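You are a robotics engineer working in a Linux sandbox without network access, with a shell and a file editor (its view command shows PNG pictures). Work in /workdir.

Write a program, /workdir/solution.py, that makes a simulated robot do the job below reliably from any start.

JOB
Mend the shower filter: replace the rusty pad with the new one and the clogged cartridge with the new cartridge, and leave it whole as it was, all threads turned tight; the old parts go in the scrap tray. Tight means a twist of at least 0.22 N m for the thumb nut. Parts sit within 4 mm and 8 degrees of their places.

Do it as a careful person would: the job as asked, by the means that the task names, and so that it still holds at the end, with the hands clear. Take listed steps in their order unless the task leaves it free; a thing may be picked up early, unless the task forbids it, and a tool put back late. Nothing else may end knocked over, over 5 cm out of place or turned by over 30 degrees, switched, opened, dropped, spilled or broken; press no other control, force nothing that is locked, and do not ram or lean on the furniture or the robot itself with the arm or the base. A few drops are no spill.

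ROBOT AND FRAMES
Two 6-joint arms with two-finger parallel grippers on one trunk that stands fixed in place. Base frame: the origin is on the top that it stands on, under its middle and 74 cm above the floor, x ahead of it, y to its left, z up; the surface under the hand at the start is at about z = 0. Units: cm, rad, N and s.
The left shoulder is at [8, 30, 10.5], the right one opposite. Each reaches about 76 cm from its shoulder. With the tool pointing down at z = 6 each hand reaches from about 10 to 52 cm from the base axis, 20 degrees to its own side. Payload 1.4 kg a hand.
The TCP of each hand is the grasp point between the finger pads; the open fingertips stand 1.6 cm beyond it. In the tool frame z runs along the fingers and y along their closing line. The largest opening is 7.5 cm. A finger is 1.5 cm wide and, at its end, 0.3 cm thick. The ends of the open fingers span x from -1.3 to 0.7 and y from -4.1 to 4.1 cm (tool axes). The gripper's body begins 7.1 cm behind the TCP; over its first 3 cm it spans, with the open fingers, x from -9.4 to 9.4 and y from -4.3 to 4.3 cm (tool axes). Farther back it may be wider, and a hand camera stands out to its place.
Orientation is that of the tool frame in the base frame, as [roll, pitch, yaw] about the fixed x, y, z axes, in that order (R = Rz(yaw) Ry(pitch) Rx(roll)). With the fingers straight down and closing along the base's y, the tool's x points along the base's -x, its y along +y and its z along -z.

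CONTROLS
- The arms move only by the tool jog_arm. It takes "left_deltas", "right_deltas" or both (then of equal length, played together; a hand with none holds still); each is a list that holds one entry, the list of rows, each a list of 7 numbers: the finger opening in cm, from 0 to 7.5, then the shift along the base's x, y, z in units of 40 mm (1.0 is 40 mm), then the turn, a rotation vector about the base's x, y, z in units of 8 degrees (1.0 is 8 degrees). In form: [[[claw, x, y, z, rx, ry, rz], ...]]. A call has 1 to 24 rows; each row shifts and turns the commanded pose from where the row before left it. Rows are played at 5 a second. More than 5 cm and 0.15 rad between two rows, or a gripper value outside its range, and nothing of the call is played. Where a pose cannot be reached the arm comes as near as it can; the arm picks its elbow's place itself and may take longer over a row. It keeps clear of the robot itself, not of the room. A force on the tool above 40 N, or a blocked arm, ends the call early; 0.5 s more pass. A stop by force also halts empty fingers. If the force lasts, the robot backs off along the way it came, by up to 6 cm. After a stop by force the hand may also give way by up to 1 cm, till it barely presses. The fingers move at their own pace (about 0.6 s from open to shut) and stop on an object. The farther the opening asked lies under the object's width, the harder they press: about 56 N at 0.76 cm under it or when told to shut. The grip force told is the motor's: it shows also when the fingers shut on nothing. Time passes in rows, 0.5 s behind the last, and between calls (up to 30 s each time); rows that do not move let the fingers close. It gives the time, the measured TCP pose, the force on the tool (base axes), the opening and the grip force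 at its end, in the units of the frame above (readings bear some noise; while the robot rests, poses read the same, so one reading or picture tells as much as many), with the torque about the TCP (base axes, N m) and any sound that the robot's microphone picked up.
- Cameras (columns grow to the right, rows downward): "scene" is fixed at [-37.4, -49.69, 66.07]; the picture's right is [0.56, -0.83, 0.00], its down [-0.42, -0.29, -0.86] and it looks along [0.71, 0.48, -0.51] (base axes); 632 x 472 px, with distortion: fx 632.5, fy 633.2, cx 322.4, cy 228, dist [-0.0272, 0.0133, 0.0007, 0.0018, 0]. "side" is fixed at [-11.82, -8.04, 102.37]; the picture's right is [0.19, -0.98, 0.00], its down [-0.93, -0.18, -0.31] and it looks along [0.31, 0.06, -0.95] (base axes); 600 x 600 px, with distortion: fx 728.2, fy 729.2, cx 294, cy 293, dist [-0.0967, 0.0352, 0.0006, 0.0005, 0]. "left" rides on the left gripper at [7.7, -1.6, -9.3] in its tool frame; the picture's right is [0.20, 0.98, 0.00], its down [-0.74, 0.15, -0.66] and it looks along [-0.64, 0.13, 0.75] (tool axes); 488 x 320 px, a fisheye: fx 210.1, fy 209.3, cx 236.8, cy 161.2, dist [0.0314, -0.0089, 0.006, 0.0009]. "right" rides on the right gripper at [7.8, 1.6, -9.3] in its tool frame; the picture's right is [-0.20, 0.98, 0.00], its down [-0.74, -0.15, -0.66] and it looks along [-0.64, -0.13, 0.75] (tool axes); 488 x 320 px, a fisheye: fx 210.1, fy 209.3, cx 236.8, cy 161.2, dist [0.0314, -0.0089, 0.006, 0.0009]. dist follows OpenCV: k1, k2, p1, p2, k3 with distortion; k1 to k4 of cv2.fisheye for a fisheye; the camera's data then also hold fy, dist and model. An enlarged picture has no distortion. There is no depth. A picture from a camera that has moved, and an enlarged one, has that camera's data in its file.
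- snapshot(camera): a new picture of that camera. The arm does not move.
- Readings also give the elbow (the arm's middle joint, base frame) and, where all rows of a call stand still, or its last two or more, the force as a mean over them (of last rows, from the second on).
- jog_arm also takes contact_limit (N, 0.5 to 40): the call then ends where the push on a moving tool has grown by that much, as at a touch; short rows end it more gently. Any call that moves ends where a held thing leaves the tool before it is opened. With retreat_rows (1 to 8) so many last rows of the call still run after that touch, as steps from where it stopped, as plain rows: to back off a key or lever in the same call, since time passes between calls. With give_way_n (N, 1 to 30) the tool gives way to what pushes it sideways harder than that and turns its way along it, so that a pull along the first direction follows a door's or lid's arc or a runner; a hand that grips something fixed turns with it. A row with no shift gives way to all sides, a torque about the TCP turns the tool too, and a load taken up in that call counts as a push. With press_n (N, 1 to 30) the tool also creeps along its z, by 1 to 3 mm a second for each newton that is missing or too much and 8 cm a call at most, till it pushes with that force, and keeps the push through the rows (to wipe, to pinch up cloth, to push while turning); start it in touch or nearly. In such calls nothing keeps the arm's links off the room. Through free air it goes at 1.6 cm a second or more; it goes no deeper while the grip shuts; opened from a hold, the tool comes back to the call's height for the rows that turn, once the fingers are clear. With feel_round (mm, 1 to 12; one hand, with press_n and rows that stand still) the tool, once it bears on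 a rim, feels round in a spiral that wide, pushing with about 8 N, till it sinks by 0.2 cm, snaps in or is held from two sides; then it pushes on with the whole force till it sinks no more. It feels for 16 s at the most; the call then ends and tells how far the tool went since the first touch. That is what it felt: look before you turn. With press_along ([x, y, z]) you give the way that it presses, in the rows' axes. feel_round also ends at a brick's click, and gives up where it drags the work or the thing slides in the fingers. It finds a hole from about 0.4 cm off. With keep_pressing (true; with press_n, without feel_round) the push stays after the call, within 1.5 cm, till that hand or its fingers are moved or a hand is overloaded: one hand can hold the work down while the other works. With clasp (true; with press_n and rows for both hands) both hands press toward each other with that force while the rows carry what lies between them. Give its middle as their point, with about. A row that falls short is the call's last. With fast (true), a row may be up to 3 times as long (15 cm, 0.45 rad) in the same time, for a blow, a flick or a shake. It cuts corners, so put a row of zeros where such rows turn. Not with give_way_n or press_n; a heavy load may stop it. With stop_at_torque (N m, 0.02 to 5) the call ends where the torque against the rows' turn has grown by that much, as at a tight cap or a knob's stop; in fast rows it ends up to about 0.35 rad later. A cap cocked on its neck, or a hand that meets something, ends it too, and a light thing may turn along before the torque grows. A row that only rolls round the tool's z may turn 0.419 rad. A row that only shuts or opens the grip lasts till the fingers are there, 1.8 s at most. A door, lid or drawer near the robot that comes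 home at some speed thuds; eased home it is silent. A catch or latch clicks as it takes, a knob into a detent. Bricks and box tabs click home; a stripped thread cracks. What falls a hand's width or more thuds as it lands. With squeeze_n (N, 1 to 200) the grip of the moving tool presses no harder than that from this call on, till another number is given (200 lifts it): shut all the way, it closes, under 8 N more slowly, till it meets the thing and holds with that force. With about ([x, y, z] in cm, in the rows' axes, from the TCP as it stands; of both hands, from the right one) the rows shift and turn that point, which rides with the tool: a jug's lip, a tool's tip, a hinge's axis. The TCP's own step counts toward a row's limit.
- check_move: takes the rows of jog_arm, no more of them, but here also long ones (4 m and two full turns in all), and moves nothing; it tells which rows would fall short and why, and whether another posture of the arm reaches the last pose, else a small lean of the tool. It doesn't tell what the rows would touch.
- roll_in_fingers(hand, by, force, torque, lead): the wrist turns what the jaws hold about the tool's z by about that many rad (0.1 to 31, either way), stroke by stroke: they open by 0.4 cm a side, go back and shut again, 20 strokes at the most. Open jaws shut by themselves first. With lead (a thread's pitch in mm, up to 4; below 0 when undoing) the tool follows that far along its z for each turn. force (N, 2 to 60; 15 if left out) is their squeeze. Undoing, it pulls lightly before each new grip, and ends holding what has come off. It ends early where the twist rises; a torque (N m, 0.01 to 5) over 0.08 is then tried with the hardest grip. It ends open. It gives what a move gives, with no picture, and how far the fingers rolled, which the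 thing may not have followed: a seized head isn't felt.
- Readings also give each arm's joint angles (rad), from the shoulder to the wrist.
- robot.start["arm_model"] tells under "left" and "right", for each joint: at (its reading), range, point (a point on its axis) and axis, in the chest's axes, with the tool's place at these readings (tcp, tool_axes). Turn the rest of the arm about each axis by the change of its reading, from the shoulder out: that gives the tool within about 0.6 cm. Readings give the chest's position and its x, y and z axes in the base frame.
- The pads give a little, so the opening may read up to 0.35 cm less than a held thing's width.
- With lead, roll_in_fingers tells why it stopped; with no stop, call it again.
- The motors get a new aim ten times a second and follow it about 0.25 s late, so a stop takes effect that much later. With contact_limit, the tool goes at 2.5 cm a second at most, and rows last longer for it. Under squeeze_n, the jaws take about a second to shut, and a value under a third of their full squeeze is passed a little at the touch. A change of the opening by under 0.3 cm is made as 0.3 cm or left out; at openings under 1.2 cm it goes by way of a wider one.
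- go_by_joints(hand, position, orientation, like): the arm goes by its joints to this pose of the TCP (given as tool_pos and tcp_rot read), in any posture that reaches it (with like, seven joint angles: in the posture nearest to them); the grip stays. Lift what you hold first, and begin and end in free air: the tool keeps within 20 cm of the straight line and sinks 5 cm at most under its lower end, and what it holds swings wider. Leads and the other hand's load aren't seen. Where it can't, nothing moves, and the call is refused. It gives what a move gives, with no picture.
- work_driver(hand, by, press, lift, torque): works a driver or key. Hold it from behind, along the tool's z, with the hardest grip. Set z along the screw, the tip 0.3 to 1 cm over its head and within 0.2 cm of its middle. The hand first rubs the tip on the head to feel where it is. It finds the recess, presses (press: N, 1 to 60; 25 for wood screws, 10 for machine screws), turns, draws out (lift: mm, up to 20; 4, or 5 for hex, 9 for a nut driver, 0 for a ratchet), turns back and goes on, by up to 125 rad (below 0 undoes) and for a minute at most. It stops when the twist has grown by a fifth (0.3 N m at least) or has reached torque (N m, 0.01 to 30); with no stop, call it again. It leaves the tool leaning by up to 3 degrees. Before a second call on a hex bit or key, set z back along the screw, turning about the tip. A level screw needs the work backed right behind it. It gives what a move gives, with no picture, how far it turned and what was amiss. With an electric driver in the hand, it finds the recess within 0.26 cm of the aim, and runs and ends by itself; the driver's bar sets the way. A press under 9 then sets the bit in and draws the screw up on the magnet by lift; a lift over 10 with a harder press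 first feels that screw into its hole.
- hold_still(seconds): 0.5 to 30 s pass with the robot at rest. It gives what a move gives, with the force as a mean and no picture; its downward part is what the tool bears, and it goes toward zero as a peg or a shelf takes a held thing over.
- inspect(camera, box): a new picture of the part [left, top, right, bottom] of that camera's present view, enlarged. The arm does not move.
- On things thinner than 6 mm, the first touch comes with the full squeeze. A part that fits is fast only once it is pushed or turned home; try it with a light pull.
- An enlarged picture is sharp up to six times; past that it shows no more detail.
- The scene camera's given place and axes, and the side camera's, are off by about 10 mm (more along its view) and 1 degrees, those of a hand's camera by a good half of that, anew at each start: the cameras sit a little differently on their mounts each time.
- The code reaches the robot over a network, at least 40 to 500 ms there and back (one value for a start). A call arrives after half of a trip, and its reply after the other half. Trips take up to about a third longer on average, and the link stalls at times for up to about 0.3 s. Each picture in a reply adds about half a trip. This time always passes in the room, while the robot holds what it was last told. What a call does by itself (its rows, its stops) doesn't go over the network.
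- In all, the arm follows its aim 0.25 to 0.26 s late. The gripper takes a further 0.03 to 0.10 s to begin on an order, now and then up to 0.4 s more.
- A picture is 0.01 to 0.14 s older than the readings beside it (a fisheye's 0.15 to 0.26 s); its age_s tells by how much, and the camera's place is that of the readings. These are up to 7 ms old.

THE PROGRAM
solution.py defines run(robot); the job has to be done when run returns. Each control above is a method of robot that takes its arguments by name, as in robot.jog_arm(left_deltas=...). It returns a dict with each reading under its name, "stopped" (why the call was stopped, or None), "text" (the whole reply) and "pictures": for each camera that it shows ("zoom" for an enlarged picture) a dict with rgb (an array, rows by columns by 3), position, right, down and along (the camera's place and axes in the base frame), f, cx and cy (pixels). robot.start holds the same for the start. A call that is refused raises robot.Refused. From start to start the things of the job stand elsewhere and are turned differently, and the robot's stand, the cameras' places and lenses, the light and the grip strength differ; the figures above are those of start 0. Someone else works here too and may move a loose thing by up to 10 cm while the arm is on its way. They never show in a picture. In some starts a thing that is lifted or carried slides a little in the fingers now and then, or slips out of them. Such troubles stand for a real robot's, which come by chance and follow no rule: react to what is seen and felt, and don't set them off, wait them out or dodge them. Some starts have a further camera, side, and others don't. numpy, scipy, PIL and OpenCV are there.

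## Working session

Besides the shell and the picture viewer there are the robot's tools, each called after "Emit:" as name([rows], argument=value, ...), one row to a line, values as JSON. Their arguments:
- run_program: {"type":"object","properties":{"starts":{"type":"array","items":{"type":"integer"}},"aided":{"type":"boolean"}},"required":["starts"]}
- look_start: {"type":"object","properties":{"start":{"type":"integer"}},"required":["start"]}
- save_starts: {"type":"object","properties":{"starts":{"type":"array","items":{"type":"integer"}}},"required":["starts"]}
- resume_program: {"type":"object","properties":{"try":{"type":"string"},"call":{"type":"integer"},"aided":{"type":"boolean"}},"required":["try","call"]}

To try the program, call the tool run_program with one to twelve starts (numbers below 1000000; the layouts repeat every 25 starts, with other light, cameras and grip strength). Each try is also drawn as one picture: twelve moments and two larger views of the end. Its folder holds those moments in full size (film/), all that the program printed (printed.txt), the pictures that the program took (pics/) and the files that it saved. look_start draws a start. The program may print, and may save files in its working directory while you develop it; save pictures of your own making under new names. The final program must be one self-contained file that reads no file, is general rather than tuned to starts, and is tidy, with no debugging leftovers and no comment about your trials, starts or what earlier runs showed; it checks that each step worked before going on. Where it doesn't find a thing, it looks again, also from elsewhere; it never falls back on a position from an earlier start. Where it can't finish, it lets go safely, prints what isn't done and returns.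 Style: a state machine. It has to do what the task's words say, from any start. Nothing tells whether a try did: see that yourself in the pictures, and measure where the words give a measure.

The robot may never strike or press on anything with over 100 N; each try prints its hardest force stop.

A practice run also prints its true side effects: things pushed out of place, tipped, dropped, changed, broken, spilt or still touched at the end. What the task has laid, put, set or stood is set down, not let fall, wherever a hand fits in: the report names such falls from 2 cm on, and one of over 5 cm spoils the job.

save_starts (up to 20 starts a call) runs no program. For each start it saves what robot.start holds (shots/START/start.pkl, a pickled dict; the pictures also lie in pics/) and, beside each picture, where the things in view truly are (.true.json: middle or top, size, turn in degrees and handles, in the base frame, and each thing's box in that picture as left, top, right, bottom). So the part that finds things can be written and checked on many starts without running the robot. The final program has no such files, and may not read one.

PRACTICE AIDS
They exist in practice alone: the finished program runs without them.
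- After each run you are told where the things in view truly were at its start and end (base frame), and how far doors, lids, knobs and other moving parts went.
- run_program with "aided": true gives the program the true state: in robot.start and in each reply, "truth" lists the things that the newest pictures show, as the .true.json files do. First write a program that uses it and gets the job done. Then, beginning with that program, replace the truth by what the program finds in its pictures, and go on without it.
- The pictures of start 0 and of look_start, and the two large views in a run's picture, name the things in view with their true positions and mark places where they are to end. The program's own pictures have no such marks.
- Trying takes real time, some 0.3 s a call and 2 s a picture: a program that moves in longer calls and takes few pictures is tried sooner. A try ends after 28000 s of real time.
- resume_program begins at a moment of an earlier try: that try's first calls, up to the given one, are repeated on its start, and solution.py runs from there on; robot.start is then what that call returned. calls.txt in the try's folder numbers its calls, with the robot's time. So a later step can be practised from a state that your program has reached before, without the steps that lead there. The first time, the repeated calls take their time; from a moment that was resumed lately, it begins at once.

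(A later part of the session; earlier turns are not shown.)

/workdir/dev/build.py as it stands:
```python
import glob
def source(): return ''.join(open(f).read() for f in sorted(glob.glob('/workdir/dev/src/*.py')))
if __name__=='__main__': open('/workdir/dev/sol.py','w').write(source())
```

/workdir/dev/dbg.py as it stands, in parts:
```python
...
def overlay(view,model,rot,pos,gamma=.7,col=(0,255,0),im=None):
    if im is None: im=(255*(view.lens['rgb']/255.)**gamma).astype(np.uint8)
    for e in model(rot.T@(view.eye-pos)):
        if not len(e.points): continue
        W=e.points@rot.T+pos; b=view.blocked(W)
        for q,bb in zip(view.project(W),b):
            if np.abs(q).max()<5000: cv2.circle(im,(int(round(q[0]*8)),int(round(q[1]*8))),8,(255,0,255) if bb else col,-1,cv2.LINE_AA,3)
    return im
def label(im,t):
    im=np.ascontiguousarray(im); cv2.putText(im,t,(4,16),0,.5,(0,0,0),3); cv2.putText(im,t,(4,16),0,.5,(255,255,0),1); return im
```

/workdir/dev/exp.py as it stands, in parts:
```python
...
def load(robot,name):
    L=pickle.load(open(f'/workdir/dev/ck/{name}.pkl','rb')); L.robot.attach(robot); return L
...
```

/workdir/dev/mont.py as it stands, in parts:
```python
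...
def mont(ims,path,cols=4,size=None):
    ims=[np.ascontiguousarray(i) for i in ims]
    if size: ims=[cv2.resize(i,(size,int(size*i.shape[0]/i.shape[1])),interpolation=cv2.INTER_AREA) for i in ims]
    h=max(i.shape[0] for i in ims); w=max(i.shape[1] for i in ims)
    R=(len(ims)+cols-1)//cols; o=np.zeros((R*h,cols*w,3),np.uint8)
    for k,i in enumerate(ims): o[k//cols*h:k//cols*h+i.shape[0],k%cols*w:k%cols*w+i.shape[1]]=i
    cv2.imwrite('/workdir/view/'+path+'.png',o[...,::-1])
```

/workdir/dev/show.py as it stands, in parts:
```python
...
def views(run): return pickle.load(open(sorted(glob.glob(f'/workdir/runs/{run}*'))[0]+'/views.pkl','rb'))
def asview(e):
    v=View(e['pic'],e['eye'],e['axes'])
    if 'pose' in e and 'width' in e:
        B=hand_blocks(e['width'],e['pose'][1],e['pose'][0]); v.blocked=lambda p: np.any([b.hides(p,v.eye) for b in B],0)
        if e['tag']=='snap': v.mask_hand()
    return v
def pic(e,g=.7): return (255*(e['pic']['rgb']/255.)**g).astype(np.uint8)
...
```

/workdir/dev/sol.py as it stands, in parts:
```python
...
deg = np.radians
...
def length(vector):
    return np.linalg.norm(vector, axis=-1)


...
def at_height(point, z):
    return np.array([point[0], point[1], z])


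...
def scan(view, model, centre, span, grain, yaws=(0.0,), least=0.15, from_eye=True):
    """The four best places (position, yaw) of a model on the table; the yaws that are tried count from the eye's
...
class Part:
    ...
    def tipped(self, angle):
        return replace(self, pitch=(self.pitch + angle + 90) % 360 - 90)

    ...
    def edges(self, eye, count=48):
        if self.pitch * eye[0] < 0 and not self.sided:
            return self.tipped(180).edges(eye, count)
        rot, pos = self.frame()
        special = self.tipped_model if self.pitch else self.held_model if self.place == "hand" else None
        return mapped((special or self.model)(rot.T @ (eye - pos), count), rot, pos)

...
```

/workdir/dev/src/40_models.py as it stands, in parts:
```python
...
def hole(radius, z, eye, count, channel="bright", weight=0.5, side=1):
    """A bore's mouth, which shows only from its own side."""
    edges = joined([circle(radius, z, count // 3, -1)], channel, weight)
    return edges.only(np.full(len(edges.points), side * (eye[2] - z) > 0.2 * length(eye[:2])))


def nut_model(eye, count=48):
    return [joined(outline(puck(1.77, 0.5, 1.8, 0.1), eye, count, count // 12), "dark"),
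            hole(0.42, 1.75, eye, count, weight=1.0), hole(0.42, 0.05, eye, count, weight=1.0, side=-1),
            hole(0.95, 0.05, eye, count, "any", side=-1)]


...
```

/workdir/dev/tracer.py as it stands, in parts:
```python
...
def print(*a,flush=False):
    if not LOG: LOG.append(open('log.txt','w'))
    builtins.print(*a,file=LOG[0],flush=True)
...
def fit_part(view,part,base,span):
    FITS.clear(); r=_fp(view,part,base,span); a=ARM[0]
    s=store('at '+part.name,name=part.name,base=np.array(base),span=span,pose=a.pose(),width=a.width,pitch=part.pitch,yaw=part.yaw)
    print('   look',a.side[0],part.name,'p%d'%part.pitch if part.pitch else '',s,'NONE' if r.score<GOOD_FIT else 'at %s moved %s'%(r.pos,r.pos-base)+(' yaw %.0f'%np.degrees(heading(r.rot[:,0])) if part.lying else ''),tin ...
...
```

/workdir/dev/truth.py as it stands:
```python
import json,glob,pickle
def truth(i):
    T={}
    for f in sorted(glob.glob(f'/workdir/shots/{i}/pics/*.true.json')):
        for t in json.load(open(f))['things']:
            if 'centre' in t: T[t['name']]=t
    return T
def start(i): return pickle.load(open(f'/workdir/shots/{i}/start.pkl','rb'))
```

```bash
cd /workdir/dev && cat t4.py && sed -n 170,200p src/65_bench.py && cat tracer.py
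```

```text
from t1 import *
import sol_030 as old
# nut flip discrimination, tray scan old/new
up=[];dn=[];tr=[]
for d in sorted(glob.glob('../runs/030*')):
    V=pickle.load(open(d+'/views.pkl','rb'))
    for i,e in enumerate(V):
        if e['tag']=='at thumb nut' and e['span']>.6:
            t=e['truth']['thumb nut']; nut.place='table'
            if length(e['base'][:2]-np.array(t['centre'][:2]))>3: continue
            s=[fit_part(asview(e),w,at_height(e['base'],0),e['span']).score for w in(nut,nut.tipped(180))]
            (dn if t['tilt']>90 else up).append(s)
    for e in [e for e in V if e['tag']=='snap'][:0]:
        v=asview(e); a=old.find_square(v,tray_model,TABLE_MIDDLE,TABLE_SPAN,deg(np.arange(-45,45,9)),.3,2.)
        b=find_square(v,tray_model,scan(v,tray_model,TABLE_MIDDLE,TABLE_SPAN,1.2,deg(np.arange(-45,45,9)),.3),2.)
        c=old.find_square(v,leaflet_model,LEAFLET_MIDDLE,LEAFLET_SPAN,deg(np.arange(-32,33,4)),.2)
        f=find_square(v,leaflet_model,scan(v,leaflet_model,LEAFLET_MIDDLE,LEAFLET_SPAN,1.2,deg(np.arange(-32,33,4)),.2,False))
        tr.append([x is not None for x in(a,b,c,f)]+[0 if a is None or b is None else length(a.pos-b.pos),0 if c is None or f is None else length(c.pos-f.pos)])
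up=np.array(up); print('upright',len(up),up.mean(0),'min',up[:,0].min(),'gaps',np.sort(up[:,0]-up[:,1])[:8]); print('down',np.array(dn))
# print(tr[:,:4].sum(0),np.sort(tr[:,4])[-4:],np.sort(tr[:,5])[-4:])
    frame, base = rot @ hold.rot, pos + rot @ hold.pos
    view = arm.zoom(base + part.top / 2 * frame[:, 2], 1.2 * part.size + 0.8)
    squash = np.diag([1, (arm.width + 0.1) / (2 * part.radius) if part.give else 1, 1])
    both, pivot = np.kron(np.eye(2), frame), base + frame @ part.tips()
    spread = both @ np.diag(np.array([0.03, 0.12, 0.001, 1.0, 0.12, 0.7]) ** 2) @ both.T

    def model(eye):
        return mapped(part.edges(eye), squash, 0.0)

    def fit_from(angle, span):
        swing = turn(angle * frame[:, 1])
        start = pivot + swing @ (base - pivot)
        if span:
            start = slide(view, model, swing @ frame, start, span, frame=frame.T[[0, 2, 1]])
        reaches = in_pixels(view, base, 0.3, 0.16, 0.09)
        return fit_edges(view, model, swing @ frame, start, spread, reaches, (frame, base))

    fit = best_fit(map(fit_from, (0, 0, 0.2, -0.2, 0.4, -0.4), (0, 1.2, 1.2, 1.2, 1.2, 1.2)), 0.78)
    if fit.score < (0.72 if part.held_model else GOOD_FIT):
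        return None
    return Hold(rot.T @ fit.rot, rot.T @ (fit.pos - pos))


def looks_rusty(view, part):
    """Whether the side of the part that faces the camera is brown."""
    rot, pos = part.frame()
    rot, pos = about_z(part.yaw) @ rot, part.base + about_z(part.yaw) @ pos
    wall = rim(part.radius - 0.15, 0.55 * part.height, rot.T @ (view.eye - pos), 24, True)[0][2:-2]
    red, _, blue = np.median(view.sample("any", view.project(wall @ rot.T + pos)), 0)
    return red > 1.7 * blue

"""dev wrapper: logs looks and states, keeps views, pickles the job at each state"""
from harness import *
import harness, sol, time
from sol import *
np.set_printoptions(precision=2,suppress=True,linewidth=220)
P=None; JOB=None; MAXSET=8
import builtins
LOG=[]
def print(*a,flush=False):
    if not LOG: LOG.append(open('log.txt','w'))
    builtins.print(*a,file=LOG[0],flush=True)
def both(*a): print(*a); builtins.print(*a)
sol.print=lambda *a: both('!!',P.n,*a)
def T(n):
    t=P.truth.get(n) if P else None
    return t
def tinfo(n,base=None,h=0):
    t=T(n)
    if t is None: return ''
    c=np.array(t['centre'],float)
    return ' | true %s tilt %s'%(c,t['tilt'])+('' if base is None else ' err %s'%(base+h/2*UP-c))
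_fit=sol.fit_edges; FITS=[]
def fit_edges(view,model,*a,**k):
    f=_fit(view,model,*a,**k); FITS.append((view,model,f)); return f
sol.fit_edges=fit_edges
def bestfit():
    return max(FITS,key=lambda x:x[2].score) if FITS else None
def store(tag,**k):
    b=bestfit()
    if b is None: return '-'
    v,m,f=b; keep(v,tag,rot=f.rot,pos=f.pos,n=P.n,truth={a:dict(t) for a,t in P.truth.items()},**k)
    return 'v%d %.2f/%d'%(len(harness.VIEWS)-1,f.score,f.count)
_fp=sol.fit_part
def fit_part(view,part,base,span):
    FITS.clear(); r=_fp(view,part,base,span); a=ARM[0]
    s=store('at '+part.name,name=part.name,base=np.array(base),span=span,pose=a.pose(),width=a.width,pitch=part.pitch,yaw=part.yaw)
    print('   look',a.side[0],part.name,'p%d'%part.pitch if part.pitch else '',s,'NONE' if r.score<GOOD_FIT else 'at %s moved %s'%(r.pos,r.pos-base)+(' yaw %.0f'%np.degrees(heading(r.rot[:,0])) if part.lying else ''),tinfo(part.name,r.pos,part.top)); return r
sol.fit_part=fit_part
ARM=[None]; _zoom=Arm.zoom
def zoom(arm,*a): ARM[0]=arm; return _zoom(arm,*a)
Arm.zoom=zoom
_note=Arm.note
def note(arm,reply):
    _note(arm,reply); arm.force=np.array(reply.get(arm.side+'_mean force',reply[arm.side+'_force']))
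Arm.note=note
def upgrade(job):
    import truth
    class R: start=truth.start(0)
    fresh=Bench(R).parts
    for old,new in zip(job.bench.parts,fresh):
        keepv={k:v for k,v in old.__dict__.items() if k in('place','base','pitch','yaw')}
        old.__dict__.clear(); old.__dict__.update(new.__dict__); old.__dict__.update(keepv)
_lif=sol.look_in_fingers
def look_in_fingers(arm,part,hold):
    FITS.clear(); r=_lif(arm,part,hold); pos,rot=arm.pose(); s=store('in '+part.name,name=part.name,hold=(hold.rot,hold.pos),pose=(pos,rot),width=arm.width)
    h=r or hold; c=pos+rot@(h.pos+part.top/2*h.rot[:,2])
    print('   hand',arm.side[0],part.name,s,'NONE' if r is None else 'shift %s turn %s'%(hold.rot.T@(r.pos-hold.pos),np.degrees(turn_of(hold.rot.T@r.rot))[:2]),'w',arm.width,tinfo(part.name,c)); return r
sol.look_in_fingers=look_in_fingers
def wrapm(cls,name,after):
    f=getattr(cls,name)
    def g(self,*a,**k):
        FITS.clear(); r=f(self,*a,**k); after(self,r,*a,**k); return r
    g.__name__=name; setattr(cls,name,g)
def st(arm):
    s=arm.stance(*arm.pose()); return '(%.0f,%.0f,%.0f,%.0f,%.0f)'%(np.degrees(s[0]),s[1],s[2],np.degrees(s[3]),np.degrees(s[4]))
def _sf(b,r,arm,site=None):
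    x=bestfit(); s=store('filter')
    print('   sight',arm.side[0],st(arm),s,r,'tip off mm',None if b.site is None else (x[2].pos+16*x[2].rot[:,2]-b.on_rod(16))*10,np.round(x[2].shares,2))
wrapm(Bench,'sight_filter',_sf)
wrapm(Bench,'sight_fingers',lambda b,r,arm: print('   fingers',arm.side[0],store('fingers'),r))
_fs=sol.find_square
def find_square(view,model,*a):
    FITS.clear(); r=_fs(view,model,*a)
    if FITS: print('   square',model.__name__,store(model.__name__),None if r is None else table_pose(r),[(round(f.score,2),f.count) for v,m,f in FITS],tinfo('leaflet' if 'leaf' in model.__name__ else 'scrap tray'))
    return r
sol.find_square=find_square
wrapm(Arm,'touch_down',lambda arm,r,d: print('   touch',r,'base',JOB.held_base(),'F',arm.force,'w',arm.width))
_snap=Arm.snapshot
def snapshot(arm):
    v=_snap(arm); keep(v,'snap',n=P.n,truth={a:dict(t) for a,t in P.truth.items()},pose=arm.pose(),width=arm.width); print('   snap',arm.side[0],st(arm),'v%d'%(len(harness.VIEWS)-1)); return v
Arm.snapshot=snapshot
_jog=Arm.jog
def jog(arm,rows,**k):
    r=_jog(arm,rows,**k)
    if r: print('   STOP',arm.side[0],P.n,r,st(arm))
    t=P.last['text']
    for l in t.split('\n'):
        if not l.startswith(('t:','left','right','chest')): print('   TEXT',P.n,l[:200])
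    return r
Arm.jog=jog
_swing=Arm.swing; SW=[]
def swing(arm,axis,yaw,rise=0.0,**k):
    z=arm.pose()[0][2]; y=arm.yaw_at(axis); r=_swing(arm,axis,yaw,rise,**k)
    if arm.claw==0: SW.append('%.0f/%.2f/%.2f'%(np.degrees(arm.yaw_at(axis)-y),arm.pose()[0][2]-z,arm.torque[2])+('!' if r else ''))
    return r
Arm.swing=swing
_rise=Arm.rise
def rise(arm,h,**k):
    p=arm.pose()[0]; r=_rise(arm,h,**k)
    if len(arm.load) and h<-.7: print('   sink %.2f'%h,'did',arm.pose()[0]-p,'base-rod',JOB.held_base()-JOB.bench.on_rod(0),'F',arm.force)
    return r
Arm.rise=rise
wrapm(Job,'on_thread',lambda j,r: print('   on_thread',r,'base',j.held_base()-j.bench.on_rod(0)))
wrapm(Job,'tighten',lambda j,r,*a: print('   tighten %.2f'%r,'idle %.2f'%a[1],'w',j.move.arm.width,'nut z %.2f'%j.nut.base[2]))
wrapm(Bench,'tray_shift',lambda b,r,*a: print('   tray_shift',r))
_lr=sol.looks_rusty
def looks_rusty(view,part):
    r=_lr(view,part); print('   rusty',part.name,r); return r
sol.looks_rusty=looks_rusty
_lower=Arm.lower
def lower(arm,pos,rot):
    r=_lower(arm,pos,rot)
    if len(arm.load): print('   lowered, off',arm.pose()[0]-pos,'F',arm.force,'w',arm.width)
    return r
Arm.lower=lower
_shift=Arm.shift
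def shift(arm,way,**k):
    p=arm.pose()[0]; r=_shift(arm,way,**k)
    if way[2]==0 and length(way)>.5: print('   shift',way,'did',arm.pose()[0]-p,'F',arm.force)
    return r
Arm.shift=shift
def tl(h): return np.degrees(np.arctan2(-h.rot[2,0],-h.rot[2,2]))
sol.rusty_pad_model=sol.held_bell_model=None
def drive(robot,ck=None,stop=None,first=None):
    global P,JOB
    LOG.clear(); harness.VIEWS.clear()
    if ck:
        JOB,name=pickle.load(open(ck,'rb')); P=JOB.robot; P.attach(robot); upgrade(JOB); state=getattr(JOB,first or name)
    else:
        P=Proxy(robot); JOB=Job(P); state=JOB.calibrate
    t0=time.time(); c0=time.process_time(); print('clock',time.strftime('%H:%M:%S'))
    try:
        while state is not None:
            m=JOB.move; name=state.__name__
            if name!='choose':
                print('[%d t%.0f real%.0f cpu%.0f] %s'%(P.n,P.last['t'],time.time()-t0,time.process_time()-c0,name),*([m.part.name,m.arm.side,'%s>%s'%(m.part.place,m.goal),m.target,'tilt %.0f'%tl(m.grasp),'' if not m.landing else 'pitch %d>%d tilt2 %.0f'%(m.part.pitch,m.landing[0],tl(m.landing[1]))] if name=='take' else []),flush=True)
            pickle.dump((JOB,name),open('ck_%04d_%s.pkl'%(P.n,name),'wb'))
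            if stop and stop(JOB,name): break
            if JOB.setbacks>MAXSET: break
            state=JOB.step(state)
            if SW: print('   swings',' '.join(SW),tinfo('thumb nut')); SW.clear()
            if name in('calibrate',): print('   site',JOB.bench.site,tinfo('filter bell'))
        both('end: calls',P.n,'t',P.last['t'],'real %.0f cpu %.0f'%(time.time()-t0,time.process_time()-c0),'setbacks',JOB.setbacks)
    except Exception: both(traceback.format_exc())
    finally: dump(P)
```

```bash
cd /workdir/dev && cat t1.py dbg.py show.py mont.py && cat src/30_cam.py
```

```text
from show import *
import time
from truth import start
class R:
    def __init__(s): s.start=start(0)
B=Bench(R()); nut,ring,bell,disc,oc,op,npad,nc=B.parts
class Ar:
    def __init__(s,e): s.v=asview(e); s.e=e; s.width=e['width']
    def zoom(s,*a): return s.v
    def pose(s): return s.e['pose']
if __name__=='__main__':
    V=views('031_start13'); ims=[]
    for sn,e in zip([e for e in V if e['tag']=='snap'],[e for e in V if e['tag']=='lying']):
        v=asview(sn); t=time.time(); g=replace(bell,pitch=90)
        c=scan(v,lambda eye:g.edges(eye,18),np.array([20,-20,0.]),16,.6,deg(np.arange(-90,90,15)),.42); t=time.time()-t
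        up=scan(v,lambda eye:bell.edges(eye,18),np.array([20,-20,0.]),16,.45,[0.],.42)
        out=[]
        for base,g.yaw in c[:1]:
            for w in (g,g.tipped(180)):
                f=fit_part(asview(e),w,base,1.2); out.append('%.2f %s top %.0f %s'%(f.score,f.pos,np.degrees(wrap(heading(f.rot[:,0])+(w.pitch<0)*np.pi)),np.round(f.shares,1)))
                if f.score>.7 and len(ims)<6: ims.append(overlay(asview(e),w.edges,f.rot,f.pos))
        ups=[round(fit_part(asview(e),w,b,1.2).score,2) for b,_ in up for w in(bell,bell.tipped(180))]
        print('%.1fs'%t,len(c),' | '.join(out),'upright',ups)
    mont(ims,'a',3,420)
import numpy as np, cv2
def overlay(view,model,rot,pos,gamma=.7,col=(0,255,0),im=None):
    if im is None: im=(255*(view.lens['rgb']/255.)**gamma).astype(np.uint8)
    for e in model(rot.T@(view.eye-pos)):
        if not len(e.points): continue
        W=e.points@rot.T+pos; b=view.blocked(W)
        for q,bb in zip(view.project(W),b):
            if np.abs(q).max()<5000: cv2.circle(im,(int(round(q[0]*8)),int(round(q[1]*8))),8,(255,0,255) if bb else col,-1,cv2.LINE_AA,3)
    return im
def label(im,t):
    im=np.ascontiguousarray(im); cv2.putText(im,t,(4,16),0,.5,(0,0,0),3); cv2.putText(im,t,(4,16),0,.5,(255,255,0),1); return im
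import sys,glob; from harness import *; from sol import *; from mont import mont
def views(run): return pickle.load(open(sorted(glob.glob(f'/workdir/runs/{run}*'))[0]+'/views.pkl','rb'))
def asview(e):
    v=View(e['pic'],e['eye'],e['axes'])
    if 'pose' in e and 'width' in e:
        B=hand_blocks(e['width'],e['pose'][1],e['pose'][0]); v.blocked=lambda p: np.any([b.hides(p,v.eye) for b in B],0)
        if e['tag']=='snap': v.mask_hand()
    return v
def pic(e,g=.7): return (255*(e['pic']['rgb']/255.)**g).astype(np.uint8)
if __name__=='__main__':
    V=views(sys.argv[1]); sel=eval('V[%s]'%sys.argv[2]) if len(sys.argv)>2 else V
    mont([label(overlay(asview(e),whole_filter_model,e['fit'].rot,e['fit'].pos) if e['tag']=='filter' else pic(e),e['tag']) for e in sel],'a',int(sys.argv[3]) if len(sys.argv)>3 else 4,int(sys.argv[4]) if len(sys.argv)>4 else 320)
import cv2,numpy as np
def mont(ims,path,cols=4,size=None):
    ims=[np.ascontiguousarray(i) for i in ims]
    if size: ims=[cv2.resize(i,(size,int(size*i.shape[0]/i.shape[1])),interpolation=cv2.INTER_AREA) for i in ims]
    h=max(i.shape[0] for i in ims); w=max(i.shape[1] for i in ims)
    R=(len(ims)+cols-1)//cols; o=np.zeros((R*h,cols*w,3),np.uint8)
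    for k,i in enumerate(ims): o[k//cols*h:k//cols*h+i.shape[0],k%cols*w:k%cols*w+i.shape[1]]=i
    cv2.imwrite('/workdir/view/'+path+'.png',o[...,::-1])
# ---------------------------------------------------------------- pictures

# Weights of red, green and blue in which a thing stands out from its background.
CHANNELS = {"dark": [-1 / 3] * 3, "bright": [1 / 3] * 3, "red": [1, -0.5, -0.5], "green": [-0.7, 1, -0.3],
            "blue": [-0.7, -0.3, 1], "slate": [-0.7, -0.3, 0.3], "yellow": [0.5, 0.5, -1], "rust": [1, 0, -1],
            "tint": [-1, 0.3, 0.7], "paper": [1 / 3] * 3}


class View:
    """A picture with its lens and its camera's place; the rows of axes are right, down and along."""

    def __init__(self, picture, eye=None, axes=None):
        self.lens = picture
        self.rgb = picture["rgb"].astype(np.float32)
        self.eye = np.array(picture["position"], float) if eye is None else eye
        self.axes = np.array([picture[k] for k in ("right", "down", "along")]) if axes is None else axes
        self.f = picture["f"]
        self.blocked = lambda points: np.zeros(points.shape[:-1], bool)
        self.clear = np.ones(self.rgb.shape[:2], np.uint8)
        self._channels = {}
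        if picture.get("model") == "fisheye":
            rows, columns = self.clear.shape
            self.clear = cv2.circle(0 * self.clear, (columns // 2, rows // 2), int(0.48 * columns), 1, -1)

    def project(self, points):
        lens, d = self.lens, (points - self.eye) @ self.axes.T
        if lens.get("model") == "fisheye":
            r = np.hypot(d[..., 0], d[..., 1]) + 1e-9
            a = np.arctan2(r, d[..., 2])
            scale = a * np.polyval([*lens["dist"][::-1], 1], np.minimum(a, 1.5) ** 2) / r
            x, y = d[..., 0] * scale, d[..., 1] * scale
        else:
            depth = np.maximum(d[..., 2], 0.01)
            x, y = d[..., 0] / depth, d[..., 1] / depth
            if "dist" in lens:
                k1, k2, p1, p2, k3 = lens["dist"]
                r2 = np.minimum(x * x + y * y, 1.0)
                g = 1 + k1 * r2 + k2 * r2 ** 2 + k3 * r2 ** 3
                x, y = x * g + 2 * p1 * x * y + p2 * (r2 + 2 * x * x), y * g + p1 * (r2 + 2 * y * y) + 2 * p2 * x * y
        return np.stack([lens["cx"] + self.f * x, lens["cy"] + lens.get("fy", self.f) * y], -1)

    def shows(self, pixels, border=3):
        last = np.array(self.clear.shape[::-1]) - 1
        cells = np.clip(pixels, 0, last).astype(int)
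        return ((pixels > border) & (pixels < last - border)).all(-1) & (self.clear[cells[..., 1], cells[..., 0]] > 0)

    def mask_hand(self):
        """Leaves out the pixels in which the hand hides what lies far off."""
        across, down = np.mgrid[-1.3:1.3:0.01, -0.5:1:0.01]
        rays = np.stack([np.sin(across) * np.cos(down), np.sin(down), np.cos(across) * np.cos(down)], -1)
        points = self.eye + 50 * rays @ self.axes
        for pixel in self.project(points[self.blocked(points)]).astype(int).tolist():
            cv2.circle(self.clear, pixel, 5, 0, -1)
        return self

    def channel(self, name, blur=0.9):
        if (name, blur) not in self._channels:
            image = self.rgb if name == "any" else self.rgb @ np.array(CHANNELS[name], np.float32)
            if name == "tint":
                image *= 375 / (self.rgb.mean(-1) + 25)
            elif name == "paper":
                image = 100 * np.maximum(image / self.table_level(), 1.1)
            self._channels[name, blur] = cv2.GaussianBlur(image, (0, 0), blur)
        return self._channels[name, blur]

    def sample(self, name, pixels, blur=0.9):
        flat = pixels.reshape(-1, 2).astype(np.float32)
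        grid = np.resize(flat, (-(-len(flat) // 1024), 1024, 2))
        values = cv2.remap(self.channel(name, blur), grid, None, cv2.INTER_LINEAR, borderMode=cv2.BORDER_REPLICATE)
        return values.reshape(-1, *values.shape[2:])[:len(flat)].reshape(pixels.shape[:-1] + values.shape[2:])

    def table_level(self):
        """How bright the table is."""
        pixels = self.project(np.mgrid[0:45, -45:45, 0:1].reshape(3, -1).T.astype(float))
        return float(np.median(self.sample("bright", pixels[self.shows(pixels)])))


@dataclass
class Edges:
    """Points on a model's edges with their directions; the model's side is the higher one in the channel."""
    points: np.ndarray
    along: np.ndarray
    outward: np.ndarray
    channel: str
    weight: float = 1.0

    def only(self, mask):
        return Edges(self.points[mask], self.along[mask], self.outward[mask], self.channel, self.weight)

    def clear_of(self, eye, cylinders):
        """Without the points that lie behind upright cylinders (radius, bottom, top) on the model's axis."""
        seen = np.ones(len(self.points), bool)
        for cylinder in cylinders:
            seen &= ~behind_cylinder(self.points, eye, *cylinder)
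        return self.only(seen)

    def in_view(self, view, rot, pos):
        """The points' pixels, and there the edge's direction and its outward normal."""
        world = self.points @ rot.T + pos
        pixels = view.project(world)
        along = unit(view.project(world + 0.01 * self.along @ rot.T) - pixels)
        normal = along[:, ::-1] * [1, -1]
        outward = view.project(world + 0.01 * self.outward @ rot.T) - pixels
        return pixels, along, normal * np.sign((outward * normal).sum(1))[:, None]


def joined(pieces, channel, weight=1.0):
    return Edges(*(np.vstack(column) for column in zip(*pieces)), channel, weight)


def line(start, end, outward, count, inset=0.1):
    start, end = np.array(start, float), np.array(end, float)
    points = start + np.linspace(inset, 1 - inset, count)[:, None] * (end - start)
    return points, np.tile(unit(end - start), (count, 1)), np.tile(np.array(outward, float), (count, 1))


def circle(radius, z, count, sense=1):
    a = (np.arange(count) + 0.5) * 2 * np.pi / count
    radial = np.c_[np.cos(a), np.sin(a), 0 * a]
    return radius * radial + z * UP, np.cross(UP, radial), sense * radial


def behind_cylinder(points, eye, radius, bottom, top):
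    ray = eye - points
    rise = np.where(np.abs(ray[..., 2]) < 1e-9, 1e-9, ray[..., 2])
    a, b = (bottom - points[..., 2]) / rise, (top - points[..., 2]) / rise
    first, last = np.maximum(np.minimum(a, b), 0), np.minimum(np.maximum(a, b), 1)
    nearest = -(points[..., :2] * ray[..., :2]).sum(-1) / ((ray[..., :2] ** 2).sum(-1) + 1e-9)
    nearest = np.clip(nearest, first, np.maximum(first, last))
    return (last > first) & (length(points[..., :2] + nearest[..., None] * ray[..., :2]) < radius)


def outline(profile, eye, count=48, sides=5):
    """The silhouette of a convex solid of revolution with the profile (radius, z), as pieces of edges."""
    profile = np.array(profile, float)
    radial, along, _ = circle(1.0, 0.0, count)
    corners = radial[:, None] * profile[None, :, :1] + UP * profile[None, :, 1:]
    sight = np.arctan2(eye[2] - corners[..., 2], ((eye - corners) * radial[:, None]).sum(-1))
    sight = wrap(sight - sight[:, :1]) + sight[:, :1]
    pieces, each = [], np.arange(count)
    for corner, sense in ((sight.argmax(1), -1), (sight.argmin(1), 1)):
        slope = sight[each, corner] + sense * np.pi / 2
        outward = radial * np.cos(slope)[:, None] + UP * np.sin(slope)[:, None]
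        points = corners[each, corner]
        good = (np.cos(slope) > 0.02) & (np.abs(np.sin(slope)) > 0.03)
        good &= ((points - UP * profile[:, 1].mean()) * outward).sum(1) > 0
        pieces.append((points[good], along[good], outward[good]))
    radius = profile[:, 0].max()
    wall = profile[profile[:, 0] == radius, 1]
    return pieces + flanks(radius, wall.min(), wall.max(), eye, sides)


def flanks(radius, bottom, top, eye, count):
    """The two straight sides of an upright cylinder's silhouette."""
    if not count or length(eye[:2]) < 1.2 * radius:
        return []
    outwards = about_z(heading(eye) + np.array([-1, 1]) * np.arccos(radius / length(eye[:2])))[:, :, 0]
    return [line(radius * out + bottom * UP, radius * out + top * UP, out, count, 0.5 / count) for out in outwards]


def edge_candidates(view, edges, pixels, along, normal, reach):
    """Offsets along the normals and strengths of the four best steps in the picture near each pixel."""
    steps = np.arange(-reach - 1, reach + 1.01, 0.5)
    strip = (pixels[:, None, None] + steps[:, None, None] * normal[:, None, None]
             + 1.2 * np.arange(-2, 3)[:, None] * along[:, None, None])
    values = view.sample(edges.channel, strip).mean(2)
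    drop = values[:, :-2] - values[:, 2:]
    if edges.channel == "any":
        drop = np.sqrt((drop ** 2).mean(-1))
    before, here, after = drop[:, :-2], drop[:, 1:-1], drop[:, 2:]
    peaks = np.where((here >= before) & (here > after), np.maximum(here, 0), 0)
    best = np.arange(len(pixels))[:, None], np.argsort(-peaks, 1)[:, :4]
    between = (before - after)[best] / np.minimum((before - 2 * here + after)[best], -1e-6)
    return steps[2:-2][best[1]] + 0.25 * np.clip(between, -1, 1), peaks[best]


@dataclass
class Fit:
    """A model's pose, the information on its (turn, shift), and the shares of its edges that were found."""
    rot: np.ndarray
    pos: np.ndarray
    information: np.ndarray
    score: float = 0.0
    shares: tuple = ()
    count: int = 0

    def doubt(self):
        """How loosely the picture fixes the place of a thing that stands on the table."""
        return np.sqrt(np.trace(np.linalg.inv(self.information[2:5, 2:5] + 1e-3 * np.eye(3))[1:, 1:]))


def fit_edges(view, model, rot, pos, spread, reaches=(10, 5, 3), about=None):
    """Pulls the model's edges onto the picture's; spread is the pose's uncertainty (turn, shift) about a pose."""
    prior_rot, prior_pos = about or (rot, pos)
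    prior = np.diag(np.array(spread, float) ** -2) if np.ndim(spread) == 1 else np.linalg.inv(spread)
    for reach in reaches:
        groups = []
        for edges in model(rot.T @ (view.eye - pos)):
            world = edges.points @ rot.T + pos
            edges = edges.only(view.shows(view.project(world), 4) & ~view.blocked(world))
            if len(edges.points):
                pixels, along, normal = edges.in_view(view, rot, pos)
                groups.append((edges, pixels, normal, *edge_candidates(view, edges, pixels, along, normal, reach)))
            else:
                groups.append(None)
        if not any(groups):
            return Fit(rot, pos, np.zeros((6, 6)))
        for width in (0.5 * reach, 0.35 * reach, 0.25 * reach, max(0.7, 0.18 * reach)):
            information, pull, found = np.zeros((6, 6)), np.zeros(6), []
            for edges, pixels, normal, offsets, strengths in filter(None, groups):
                arms = edges.points @ rot.T
                now = view.project(arms + pos)
                slopes = ((view.project(arms + pos + 1e-3 * np.eye(3)[:, None]) - now) * normal).sum(-1).T * 1e3
                slopes = np.c_[np.cross(arms, slopes), slopes]
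                misses = offsets - ((now - pixels) * normal).sum(1)[:, None]
                belief = strengths ** 2 / (strengths ** 2 + 2.5 ** 2) * np.exp(-0.5 * (misses / width) ** 2)
                belief *= np.sqrt(strengths / (strengths.max(1, keepdims=True) + 1e-6))
                belief /= belief.sum(1, keepdims=True) + 0.15
                weight = edges.weight / (2 * max(width, 1.0)) ** 2
                information += weight * slopes.T @ (slopes * belief.sum(1)[:, None])
                pull += weight * slopes.T @ (belief * misses).sum(1)
                found.append(belief.sum(1) > 0.5)
            away = np.r_[turn_of(rot @ prior_rot.T), pos - prior_pos]
            step = np.linalg.solve(information + prior, pull - prior @ away)
            rot, pos = turn(step[:3]) @ rot, pos + step[3:]
    shares, hits = iter([hit.mean() for hit in found]), np.concatenate(found)
    return Fit(rot, pos, information, hits.mean(), tuple(next(shares) if g else np.nan for g in groups), len(hits))


def contrast(view, model, rots, places, eye, grain):
    """How well the model, as seen from eye in its own frame, stands out at each of many poses (0 to 1)."""
    blur = round(float(np.clip(0.6 * grain * view.f / np.median(length(places - view.eye)), 0.7, 12)), 1)
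    total, weights = np.zeros(len(places)), 0.0
    for edges in model(eye):
        if not len(edges.points):
            continue
        inner, outer = (np.einsum("nij,kj->nki", rots, edges.points + s * grain * edges.outward) + places[:, None]
                        for s in (-1, 1))
        pixels = view.project(inner), view.project(outer)
        step = view.sample(edges.channel, pixels[0], blur) - view.sample(edges.channel, pixels[1], blur)
        if edges.channel == "any":
            step = np.abs(step).mean(-1)
        seen = view.shows(pixels[0]) & view.shows(pixels[1])
        if len(places) < 1000:
            seen &= ~view.blocked(inner)
        total += edges.weight * (seen * step / (np.abs(step) + 10)).sum(1)
        weights += edges.weight * len(edges.points)
    return total / weights


def slide(view, model, rot, pos, span, deep=0.0, frame=None):
    """The position where the model stands out best, within span along two axes of a frame and deep along its third,
    which is the line of sight unless told otherwise."""
    if frame is None:
        sight = unit(pos - view.eye)
        across = unit(np.cross(sight, view.axes[1]))
        frame = np.array([across, np.cross(sight, across), sight])
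    while True:
        grain = span / 8
        offsets = np.stack(np.meshgrid(*[np.linspace(-span, span, 17)] * 2, np.unique([-deep, 0, deep])), -1)
        places = pos + offsets.reshape(-1, 3) @ frame
        rots = np.broadcast_to(rot, (len(places), 3, 3))
        pos = places[contrast(view, model, rots, places, rot.T @ (view.eye - pos), grain).argmax()]
        if grain < 0.12:
            return pos
        span, deep = 2.5 * grain, deep / 2


def scan(view, model, centre, span, grain, yaws=(0.0,), least=0.15, from_eye=True):
    """The four best places (position, yaw) of a model on the table; the yaws that are tried count from the eye's
    direction, or else from the base's x."""
    axes = [np.arange(c - s, c + s + 1e-6, grain) for c, s in zip(centre[:2], np.broadcast_to(span, 2))]
    places = np.stack(np.meshgrid(*axes, [0.0]), -1).reshape(-1, 3)
    if from_eye:
        places = places[view.shows(view.project(places + UP), -20)]
    if not len(places):
        return []
    places = places[np.argsort(length(places - view.eye))]
    angles = np.add.outer(yaws, heading(view.eye - places) * from_eye)
    table = np.zeros(angles.shape)
    for band in np.array_split(np.arange(len(places)), len(places) // 1500 + 1):
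        middle = band[len(band) // 2]
        for row, angle in zip(table, angles):
            eye = about_z(-angle[middle]) @ (view.eye - places[middle])
            row[band] = contrast(view, model, about_z(angle[band]), places[band], eye, grain)
    scores, best = table.max(0), []
    while len(best) < 4 and scores.max() > least:
        i = scores.argmax()
        best.append((places[i], angles[table[:, i].argmax(), i]))
        scores[length(places - places[i]) < 3] = -1
    return best


def in_pixels(view, pos, *sizes):
    return [max(3, round(size * view.f / length(pos - view.eye))) for size in sizes]
```

```bash
cd /workdir/dev && cat > n2.py <<'E'
from t1 import *
ims=[]
V=views('030_start15')
for i,e in enumerate(V):
    if e['tag']=='at thumb nut' and e['span']>.6:
        t=e['truth']['thumb nut']; nut.place='table'
        if length(e['base'][:2]-np.array(t['centre'][:2]))>3: continue
        if t['tilt']>90 and len(ims)<9:
            fs=[fit_part(asview(e),w,at_height(e['base'],0),e['span']) for w in(nut,nut.tipped(180))]
            print(i,[(round(f.score,2),np.round(f.shares,2),f.count) for f in fs])
            ims.append(pic(e,.45))
            for w,f in zip((nut,nut.tipped(180)),fs): ims.append(overlay(asview(e),w.edges,f.rot,f.pos,.45))
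def crop(im):
    h,w=im.shape[:2]; return im[h//5:-h//5,w//5:-w//5]
mont([crop(i) for i in ims],'a',3,400)
E
python3 n2.py
```

```text
35 [(np.float64(0.7), array([0.85, 0.25,  nan,  nan]), 64), (np.float64(0.79), array([0.9 ,  nan, 0.81, 0.44]), 80)]
100 [(np.float64(0.73), array([0.93, 0.06,  nan,  nan]), 71), (np.float64(0.87), array([0.89,  nan, 0.88, 0.81]), 87)]
101 [(np.float64(0.62), array([0.78, 0.06,  nan,  nan]), 71), (np.float64(0.68), array([0.76,  nan, 0.56, 0.5 ]), 87)]
```

View /workdir/view/a.png

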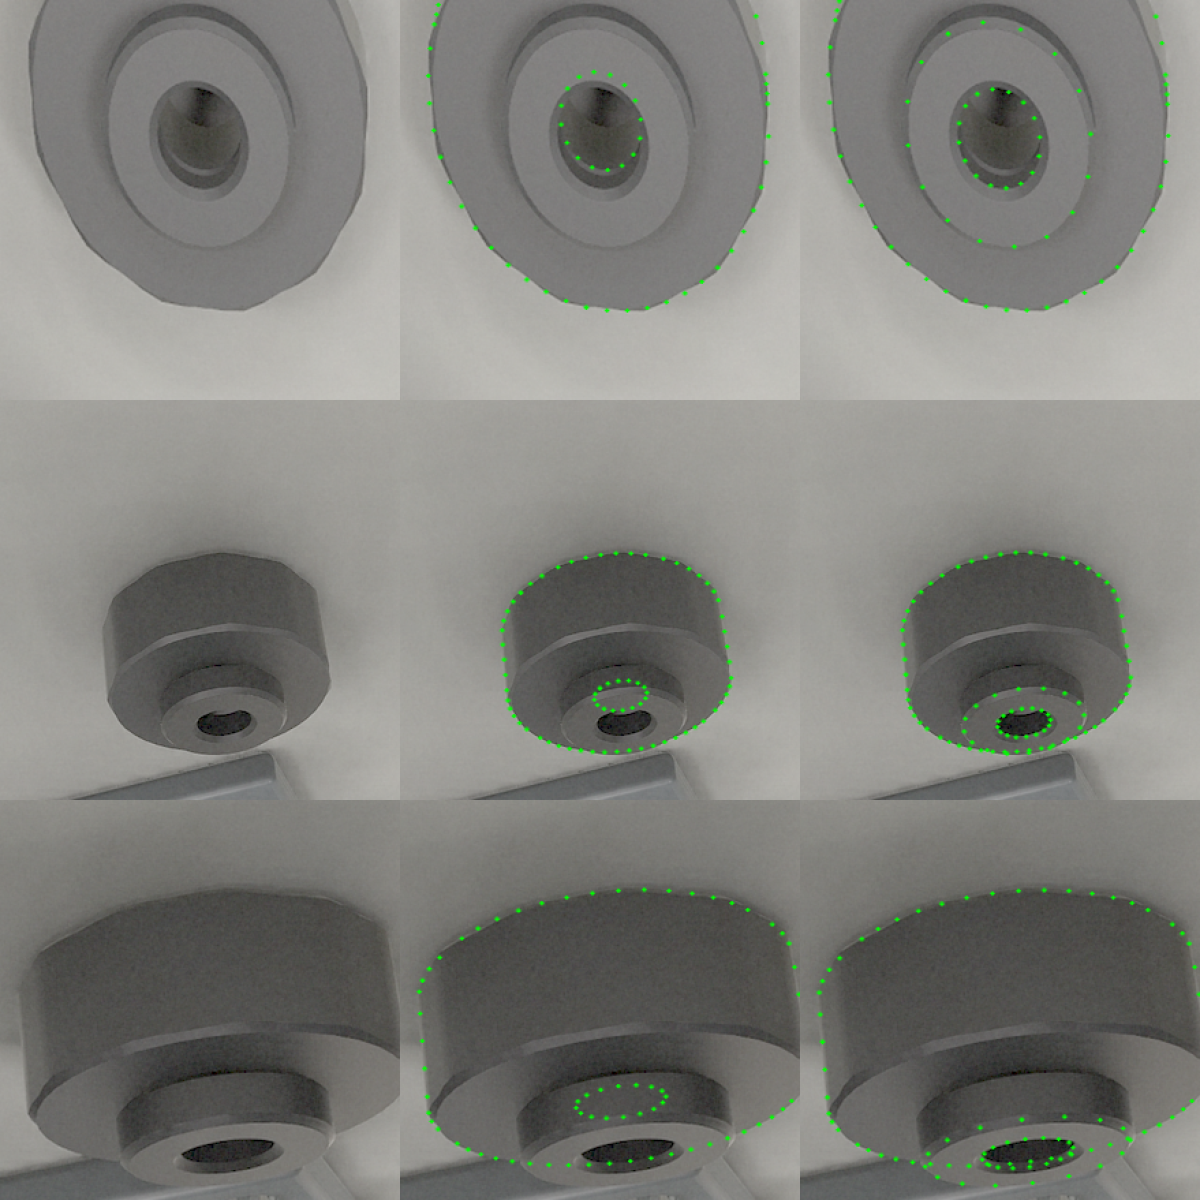

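```bash
cd /workdir/dev && python3 - <<'E'
import re
p='src/40_models.py'; s=open(p).read()
s=s.replace('''            hole(0.42, 1.75, eye, count, weight=1.0), hole(0.42, 0.05, eye, count, weight=1.0, side=-1),
            hole(0.95, 0.05, eye, count, "any", side=-1)]''','''            hole(0.42, 1.75, eye, count, weight=1.0), hole(0.42, 0.05, eye, count, weight=1.0, side=-1)]''')
open(p,'w').write(s)
E
python3 build.py; cat > t4.py <<'E'
from t1 import *
up=[];dn=[];bu=[]
def m(f): return np.nanmean(f.shares)*(f.score>0)
for d in sorted(glob.glob('../runs/030*')):
    V=pickle.load(open(d+'/views.pkl','rb'))
    for i,e in enumerate(V):
        for name,part in(('thumb nut',nut),('filter bell',bell)):
          if e['tag']=='at '+name and e['span']>.6:
            t=e['truth'][name]; part.place='table'
            if length(e['base'][:2]-np.array(t['centre'][:2]))>3 or 20<t['tilt']<160: continue
            f=[fit_part(asview(e),w,at_height(e['base'],0),e['span']) for w in(part,part.tipped(180))]
            s=[x.score for x in f]+[m(x) for x in f]
            (bu if part is bell else dn if t['tilt']>90 else up).append(s)
for nm,a in(('up',up),('bell',bu)):
    a=np.array(a); print(nm,len(a),a.mean(0),'min',a[:,0].min(),'gaps',np.sort(a[:,0]-a[:,1])[:8],'share gaps',np.sort(a[:,2]-a[:,3])[:8])
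print('down',np.array(dn))
V=views('031_start13')
for sn,e in zip([e for e in V if e['tag']=='snap'],[e for e in V if e['tag']=='lying']):
    v=asview(sn); g=replace(bell,pitch=90)
    c=scan(v,lambda eye:g.edges(eye,18),np.array([20,-20,0.]),16,.6,deg(np.arange(-90,90,15)),.42)
    for base,g.yaw in c[:1]:
        f=[fit_part(asview(e),w,base,1.2) for w in (g,g.tipped(180))]
        print(np.array([x.score for x in f]+[m(x) for x in f]))
E
python3 t4.py 2>&1 | grep -v Warn
```

```text
up 29 [0.91 0.61 0.93 0.51] min 0.8309859154929577 gaps [0.17 0.18 0.18 0.18 0.19 0.19 0.2  0.2 ] share gaps [0.15 0.23 0.23 0.26 0.29 0.32 0.34 0.35]
bell 113 [0.75 0.61 0.78 0.56] min 0.38372093023255816 gaps [-0.22 -0.21 -0.21 -0.17 -0.16 -0.16 -0.11 -0.08] share gaps [-0.14 -0.14 -0.13 -0.11 -0.09 -0.09 -0.08 -0.05]
down [[0.7  0.88 0.55 0.85]
 [0.73 0.87 0.49 0.87]
 [0.62 0.73 0.42 0.67]]
[0.34 0.26 0.37 0.25]
[0.85 0.58 0.84 0.54]
[0.69 0.53 0.67 0.46]
[0.4  0.54 0.39 0.5 ]
[0.71 0.53 0.68 0.5 ]
[0.6  0.55 0.57 0.5 ]
[0.58 0.82 0.52 0.79]
[0.87 0.59 0.87 0.54]
[0.82 0.47 0.81 0.44]
[0.79 0.41 0.78 0.35]
[0.61 0.43 0.64 0.39]
[0.79 0.62 0.78 0.6 ]
```

```bash
cd /workdir/dev && cat > t12.py <<'E'
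from t1 import *
rows=[];ims=[]
def m(f): return np.nanmean(f.shares)*(f.score>0)
for d in sorted(glob.glob('../runs/030*')):
    V=pickle.load(open(d+'/views.pkl','rb'))
    for i,e in enumerate(V):
        for name,part in(('filter bell',bell),):
          if e['tag']=='at '+name and e['span']>.6:
            t=e['truth'][name]; part.place='table'
            if length(e['base'][:2]-np.array(t['centre'][:2]))>3 or 20<t['tilt']<160: continue
            f=[fit_part(asview(e),w,at_height(e['base'],0),e['span']) for w in(part,part.tipped(180))]
            dist=length(e['eye']-e['base']-5*UP)
            rows.append((e['span'],dist,f[0].score,f[1].score))
            if (f[0].score<.6 or f[0].score-f[1].score<-.1):
                print(d[-8:],i,e['span'],'%.0f'%dist,[(round(x.score,2),np.round(x.shares,1)) for x in f],f[0].pos-e['pos'])
                if len(ims)<12: ims.append(label(overlay(asview(e),part.edges,f[0].rot,f[0].pos,.6),'%s %d %.2f %.2f'%(d[-7:],i,f[0].score,f[1].score)))
r=np.array(rows)
for s in np.unique(r[:,0]):
    a=r[r[:,0]==s]; print(s,len(a),'dist',a[:,1].min(),a[:,1].max(),'score',np.sort(a[:,2])[:6],'gap',np.sort(a[:,2]-a[:,3])[:8])
mont(ims,'a',4,320)
E
python3 t12.py 2>&1 | grep -v Warn
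```

```text
_start15 40 1.0 18 [(np.float64(0.59), array([0.7, 1. , 0. ])), (np.float64(0.48), array([0.5, 0.2, 0.7]))] [-0.11 -0.04  0.19]
_start15 92 0.7 15 [(np.float64(0.52), array([0.7, 0.7, 0. ])), (np.float64(0.46), array([0.4, 0.6, 0.4]))] [-0.29 -0.12  0.25]
0_start4 111 0.7 14 [(np.float64(0.43), array([0.4, 0.6, 0.4])), (np.float64(0.64), array([0.7, 0.2, 0.9]))] [ 0.06  0.37 -0.01]
0_start4 115 0.7 14 [(np.float64(0.43), array([0.4, 0.7, 0.2])), (np.float64(0.64), array([0.8, 0.1, 0.7]))] [0.05 0.16 0.17]
0_start4 123 0.7 14 [(np.float64(0.41), array([0.4, 0.6, 0.2])), (np.float64(0.58), array([0.8, 0.1, 0.6]))] [0.04 0.17 0.21]
0_start4 127 0.7 14 [(np.float64(0.41), array([0.4, 0.8, 0.1])), (np.float64(0.63), array([0.8, 0.2, 0.7]))] [-0.05 -0.54 -0.2 ]
0_start4 131 0.7 14 [(np.float64(0.45), array([0.6, 0.4, 0.2])), (np.float64(0.44), array([0.2, 0.4, 0.9]))] [-0.06 -0.07  0.31]
0_start4 135 0.7 14 [(np.float64(0.38), array([0.4, 0.5, 0.2])), (np.float64(0.46), array([0.4, 0.3, 0.8]))] [0.03 0.14 0.17]
0_start4 143 0.7 14 [(np.float64(0.43), array([0.4, 0.7, 0.2])), (np.float64(0.44), array([0.3, 0.1, 0.9]))] [ 0.09 -0.22  0.2 ]
0_start4 147 0.7 14 [(np.float64(0.57), array([0.7, 0.2, 0.7])), (np.float64(0.5), array([0.4, 0.2, 0.9]))] [-0.25 -0.74 -0.24]
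0_start4 151 0.7 14 [(np.float64(0.45), array([0.4, 0.7, 0.4])), (np.float64(0.49), array([0.5, 0.1, 0.8]))] [-0.02 -0.15 -0.18]
0_start4 159 0.7 14 [(np.float64(0.59), array([0.4, 0.9, 0.6])), (np.float64(0.56), array([0.7, 0. , 0.8]))] [ 0.   -0.02 -0.02]
0_start4 163 0.7 14 [(np.float64(0.49), array([0.5, 0.7, 0.3])), (np.float64(0.6), array([0.8, 0.1, 0.6]))] [-0.01 -0.03 -0.02]
0_start4 167 0.7 14 [(np.float64(0.44), array([0.5, 0.6, 0.2])), (np.float64(0.41), array([0.4, 0.1, 0.6]))] [0.03 0.05 0.19]
0_start4 171 0.7 14 [(np.float64(0.45), array([0.5, 0.6, 0.3])), (np.float64(0.53), array([0.7, 0.1, 0.6]))] [ 0.   -0.02 -0.03]
0_start4 175 0.7 14 [(np.float64(0.42), array([0.4, 0.6, 0.3])), (np.float64(0.58), array([0.8, 0.1, 0.5]))] [-0.02 -0.04 -0.03]
0_start4 179 0.7 14 [(np.float64(0.42), array([0.3, 0.7, 0.4])), (np.float64(0.58), array([0.8, 0.2, 0.5]))] [ 0.13  0.44 -0.01]
0_start4 183 0.7 14 [(np.float64(0.56), array([0.4, 0.8, 0.6])), (np.float64(0.56), array([0.6, 0.1, 0.8]))] [-0.01 -0.42 -0.04]
0.7 36 dist 12.713808131650575 14.717795260861722 score [0.38 0.41 0.41 0.42 0.42 0.43] gap [-0.22 -0.21 -0.21 -0.17 -0.16 -0.16 -0.11 -0.08]
1.0 13 dist 16.652734246312342 18.861086410502907 score [0.59 0.62 0.7  0.75 0.77 0.77] gap [-0.04  0.09  0.1   0.11  0.14  0.23  0.25  0.25]
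1.2 27 dist 19.135991187543414 28.403608818441953 score [0.76 0.79 0.79 0.81 0.81 0.81] gap [0.06 0.11 0.12 0.12 0.13 0.14 0.14 0.15]
2.5 37 dist 17.090857198689108 18.591097845072632 score [0.7  0.7  0.71 0.72 0.73 0.73] gap [0.01 0.03 0.03 0.05 0.07 0.07 0.08 0.09]
```

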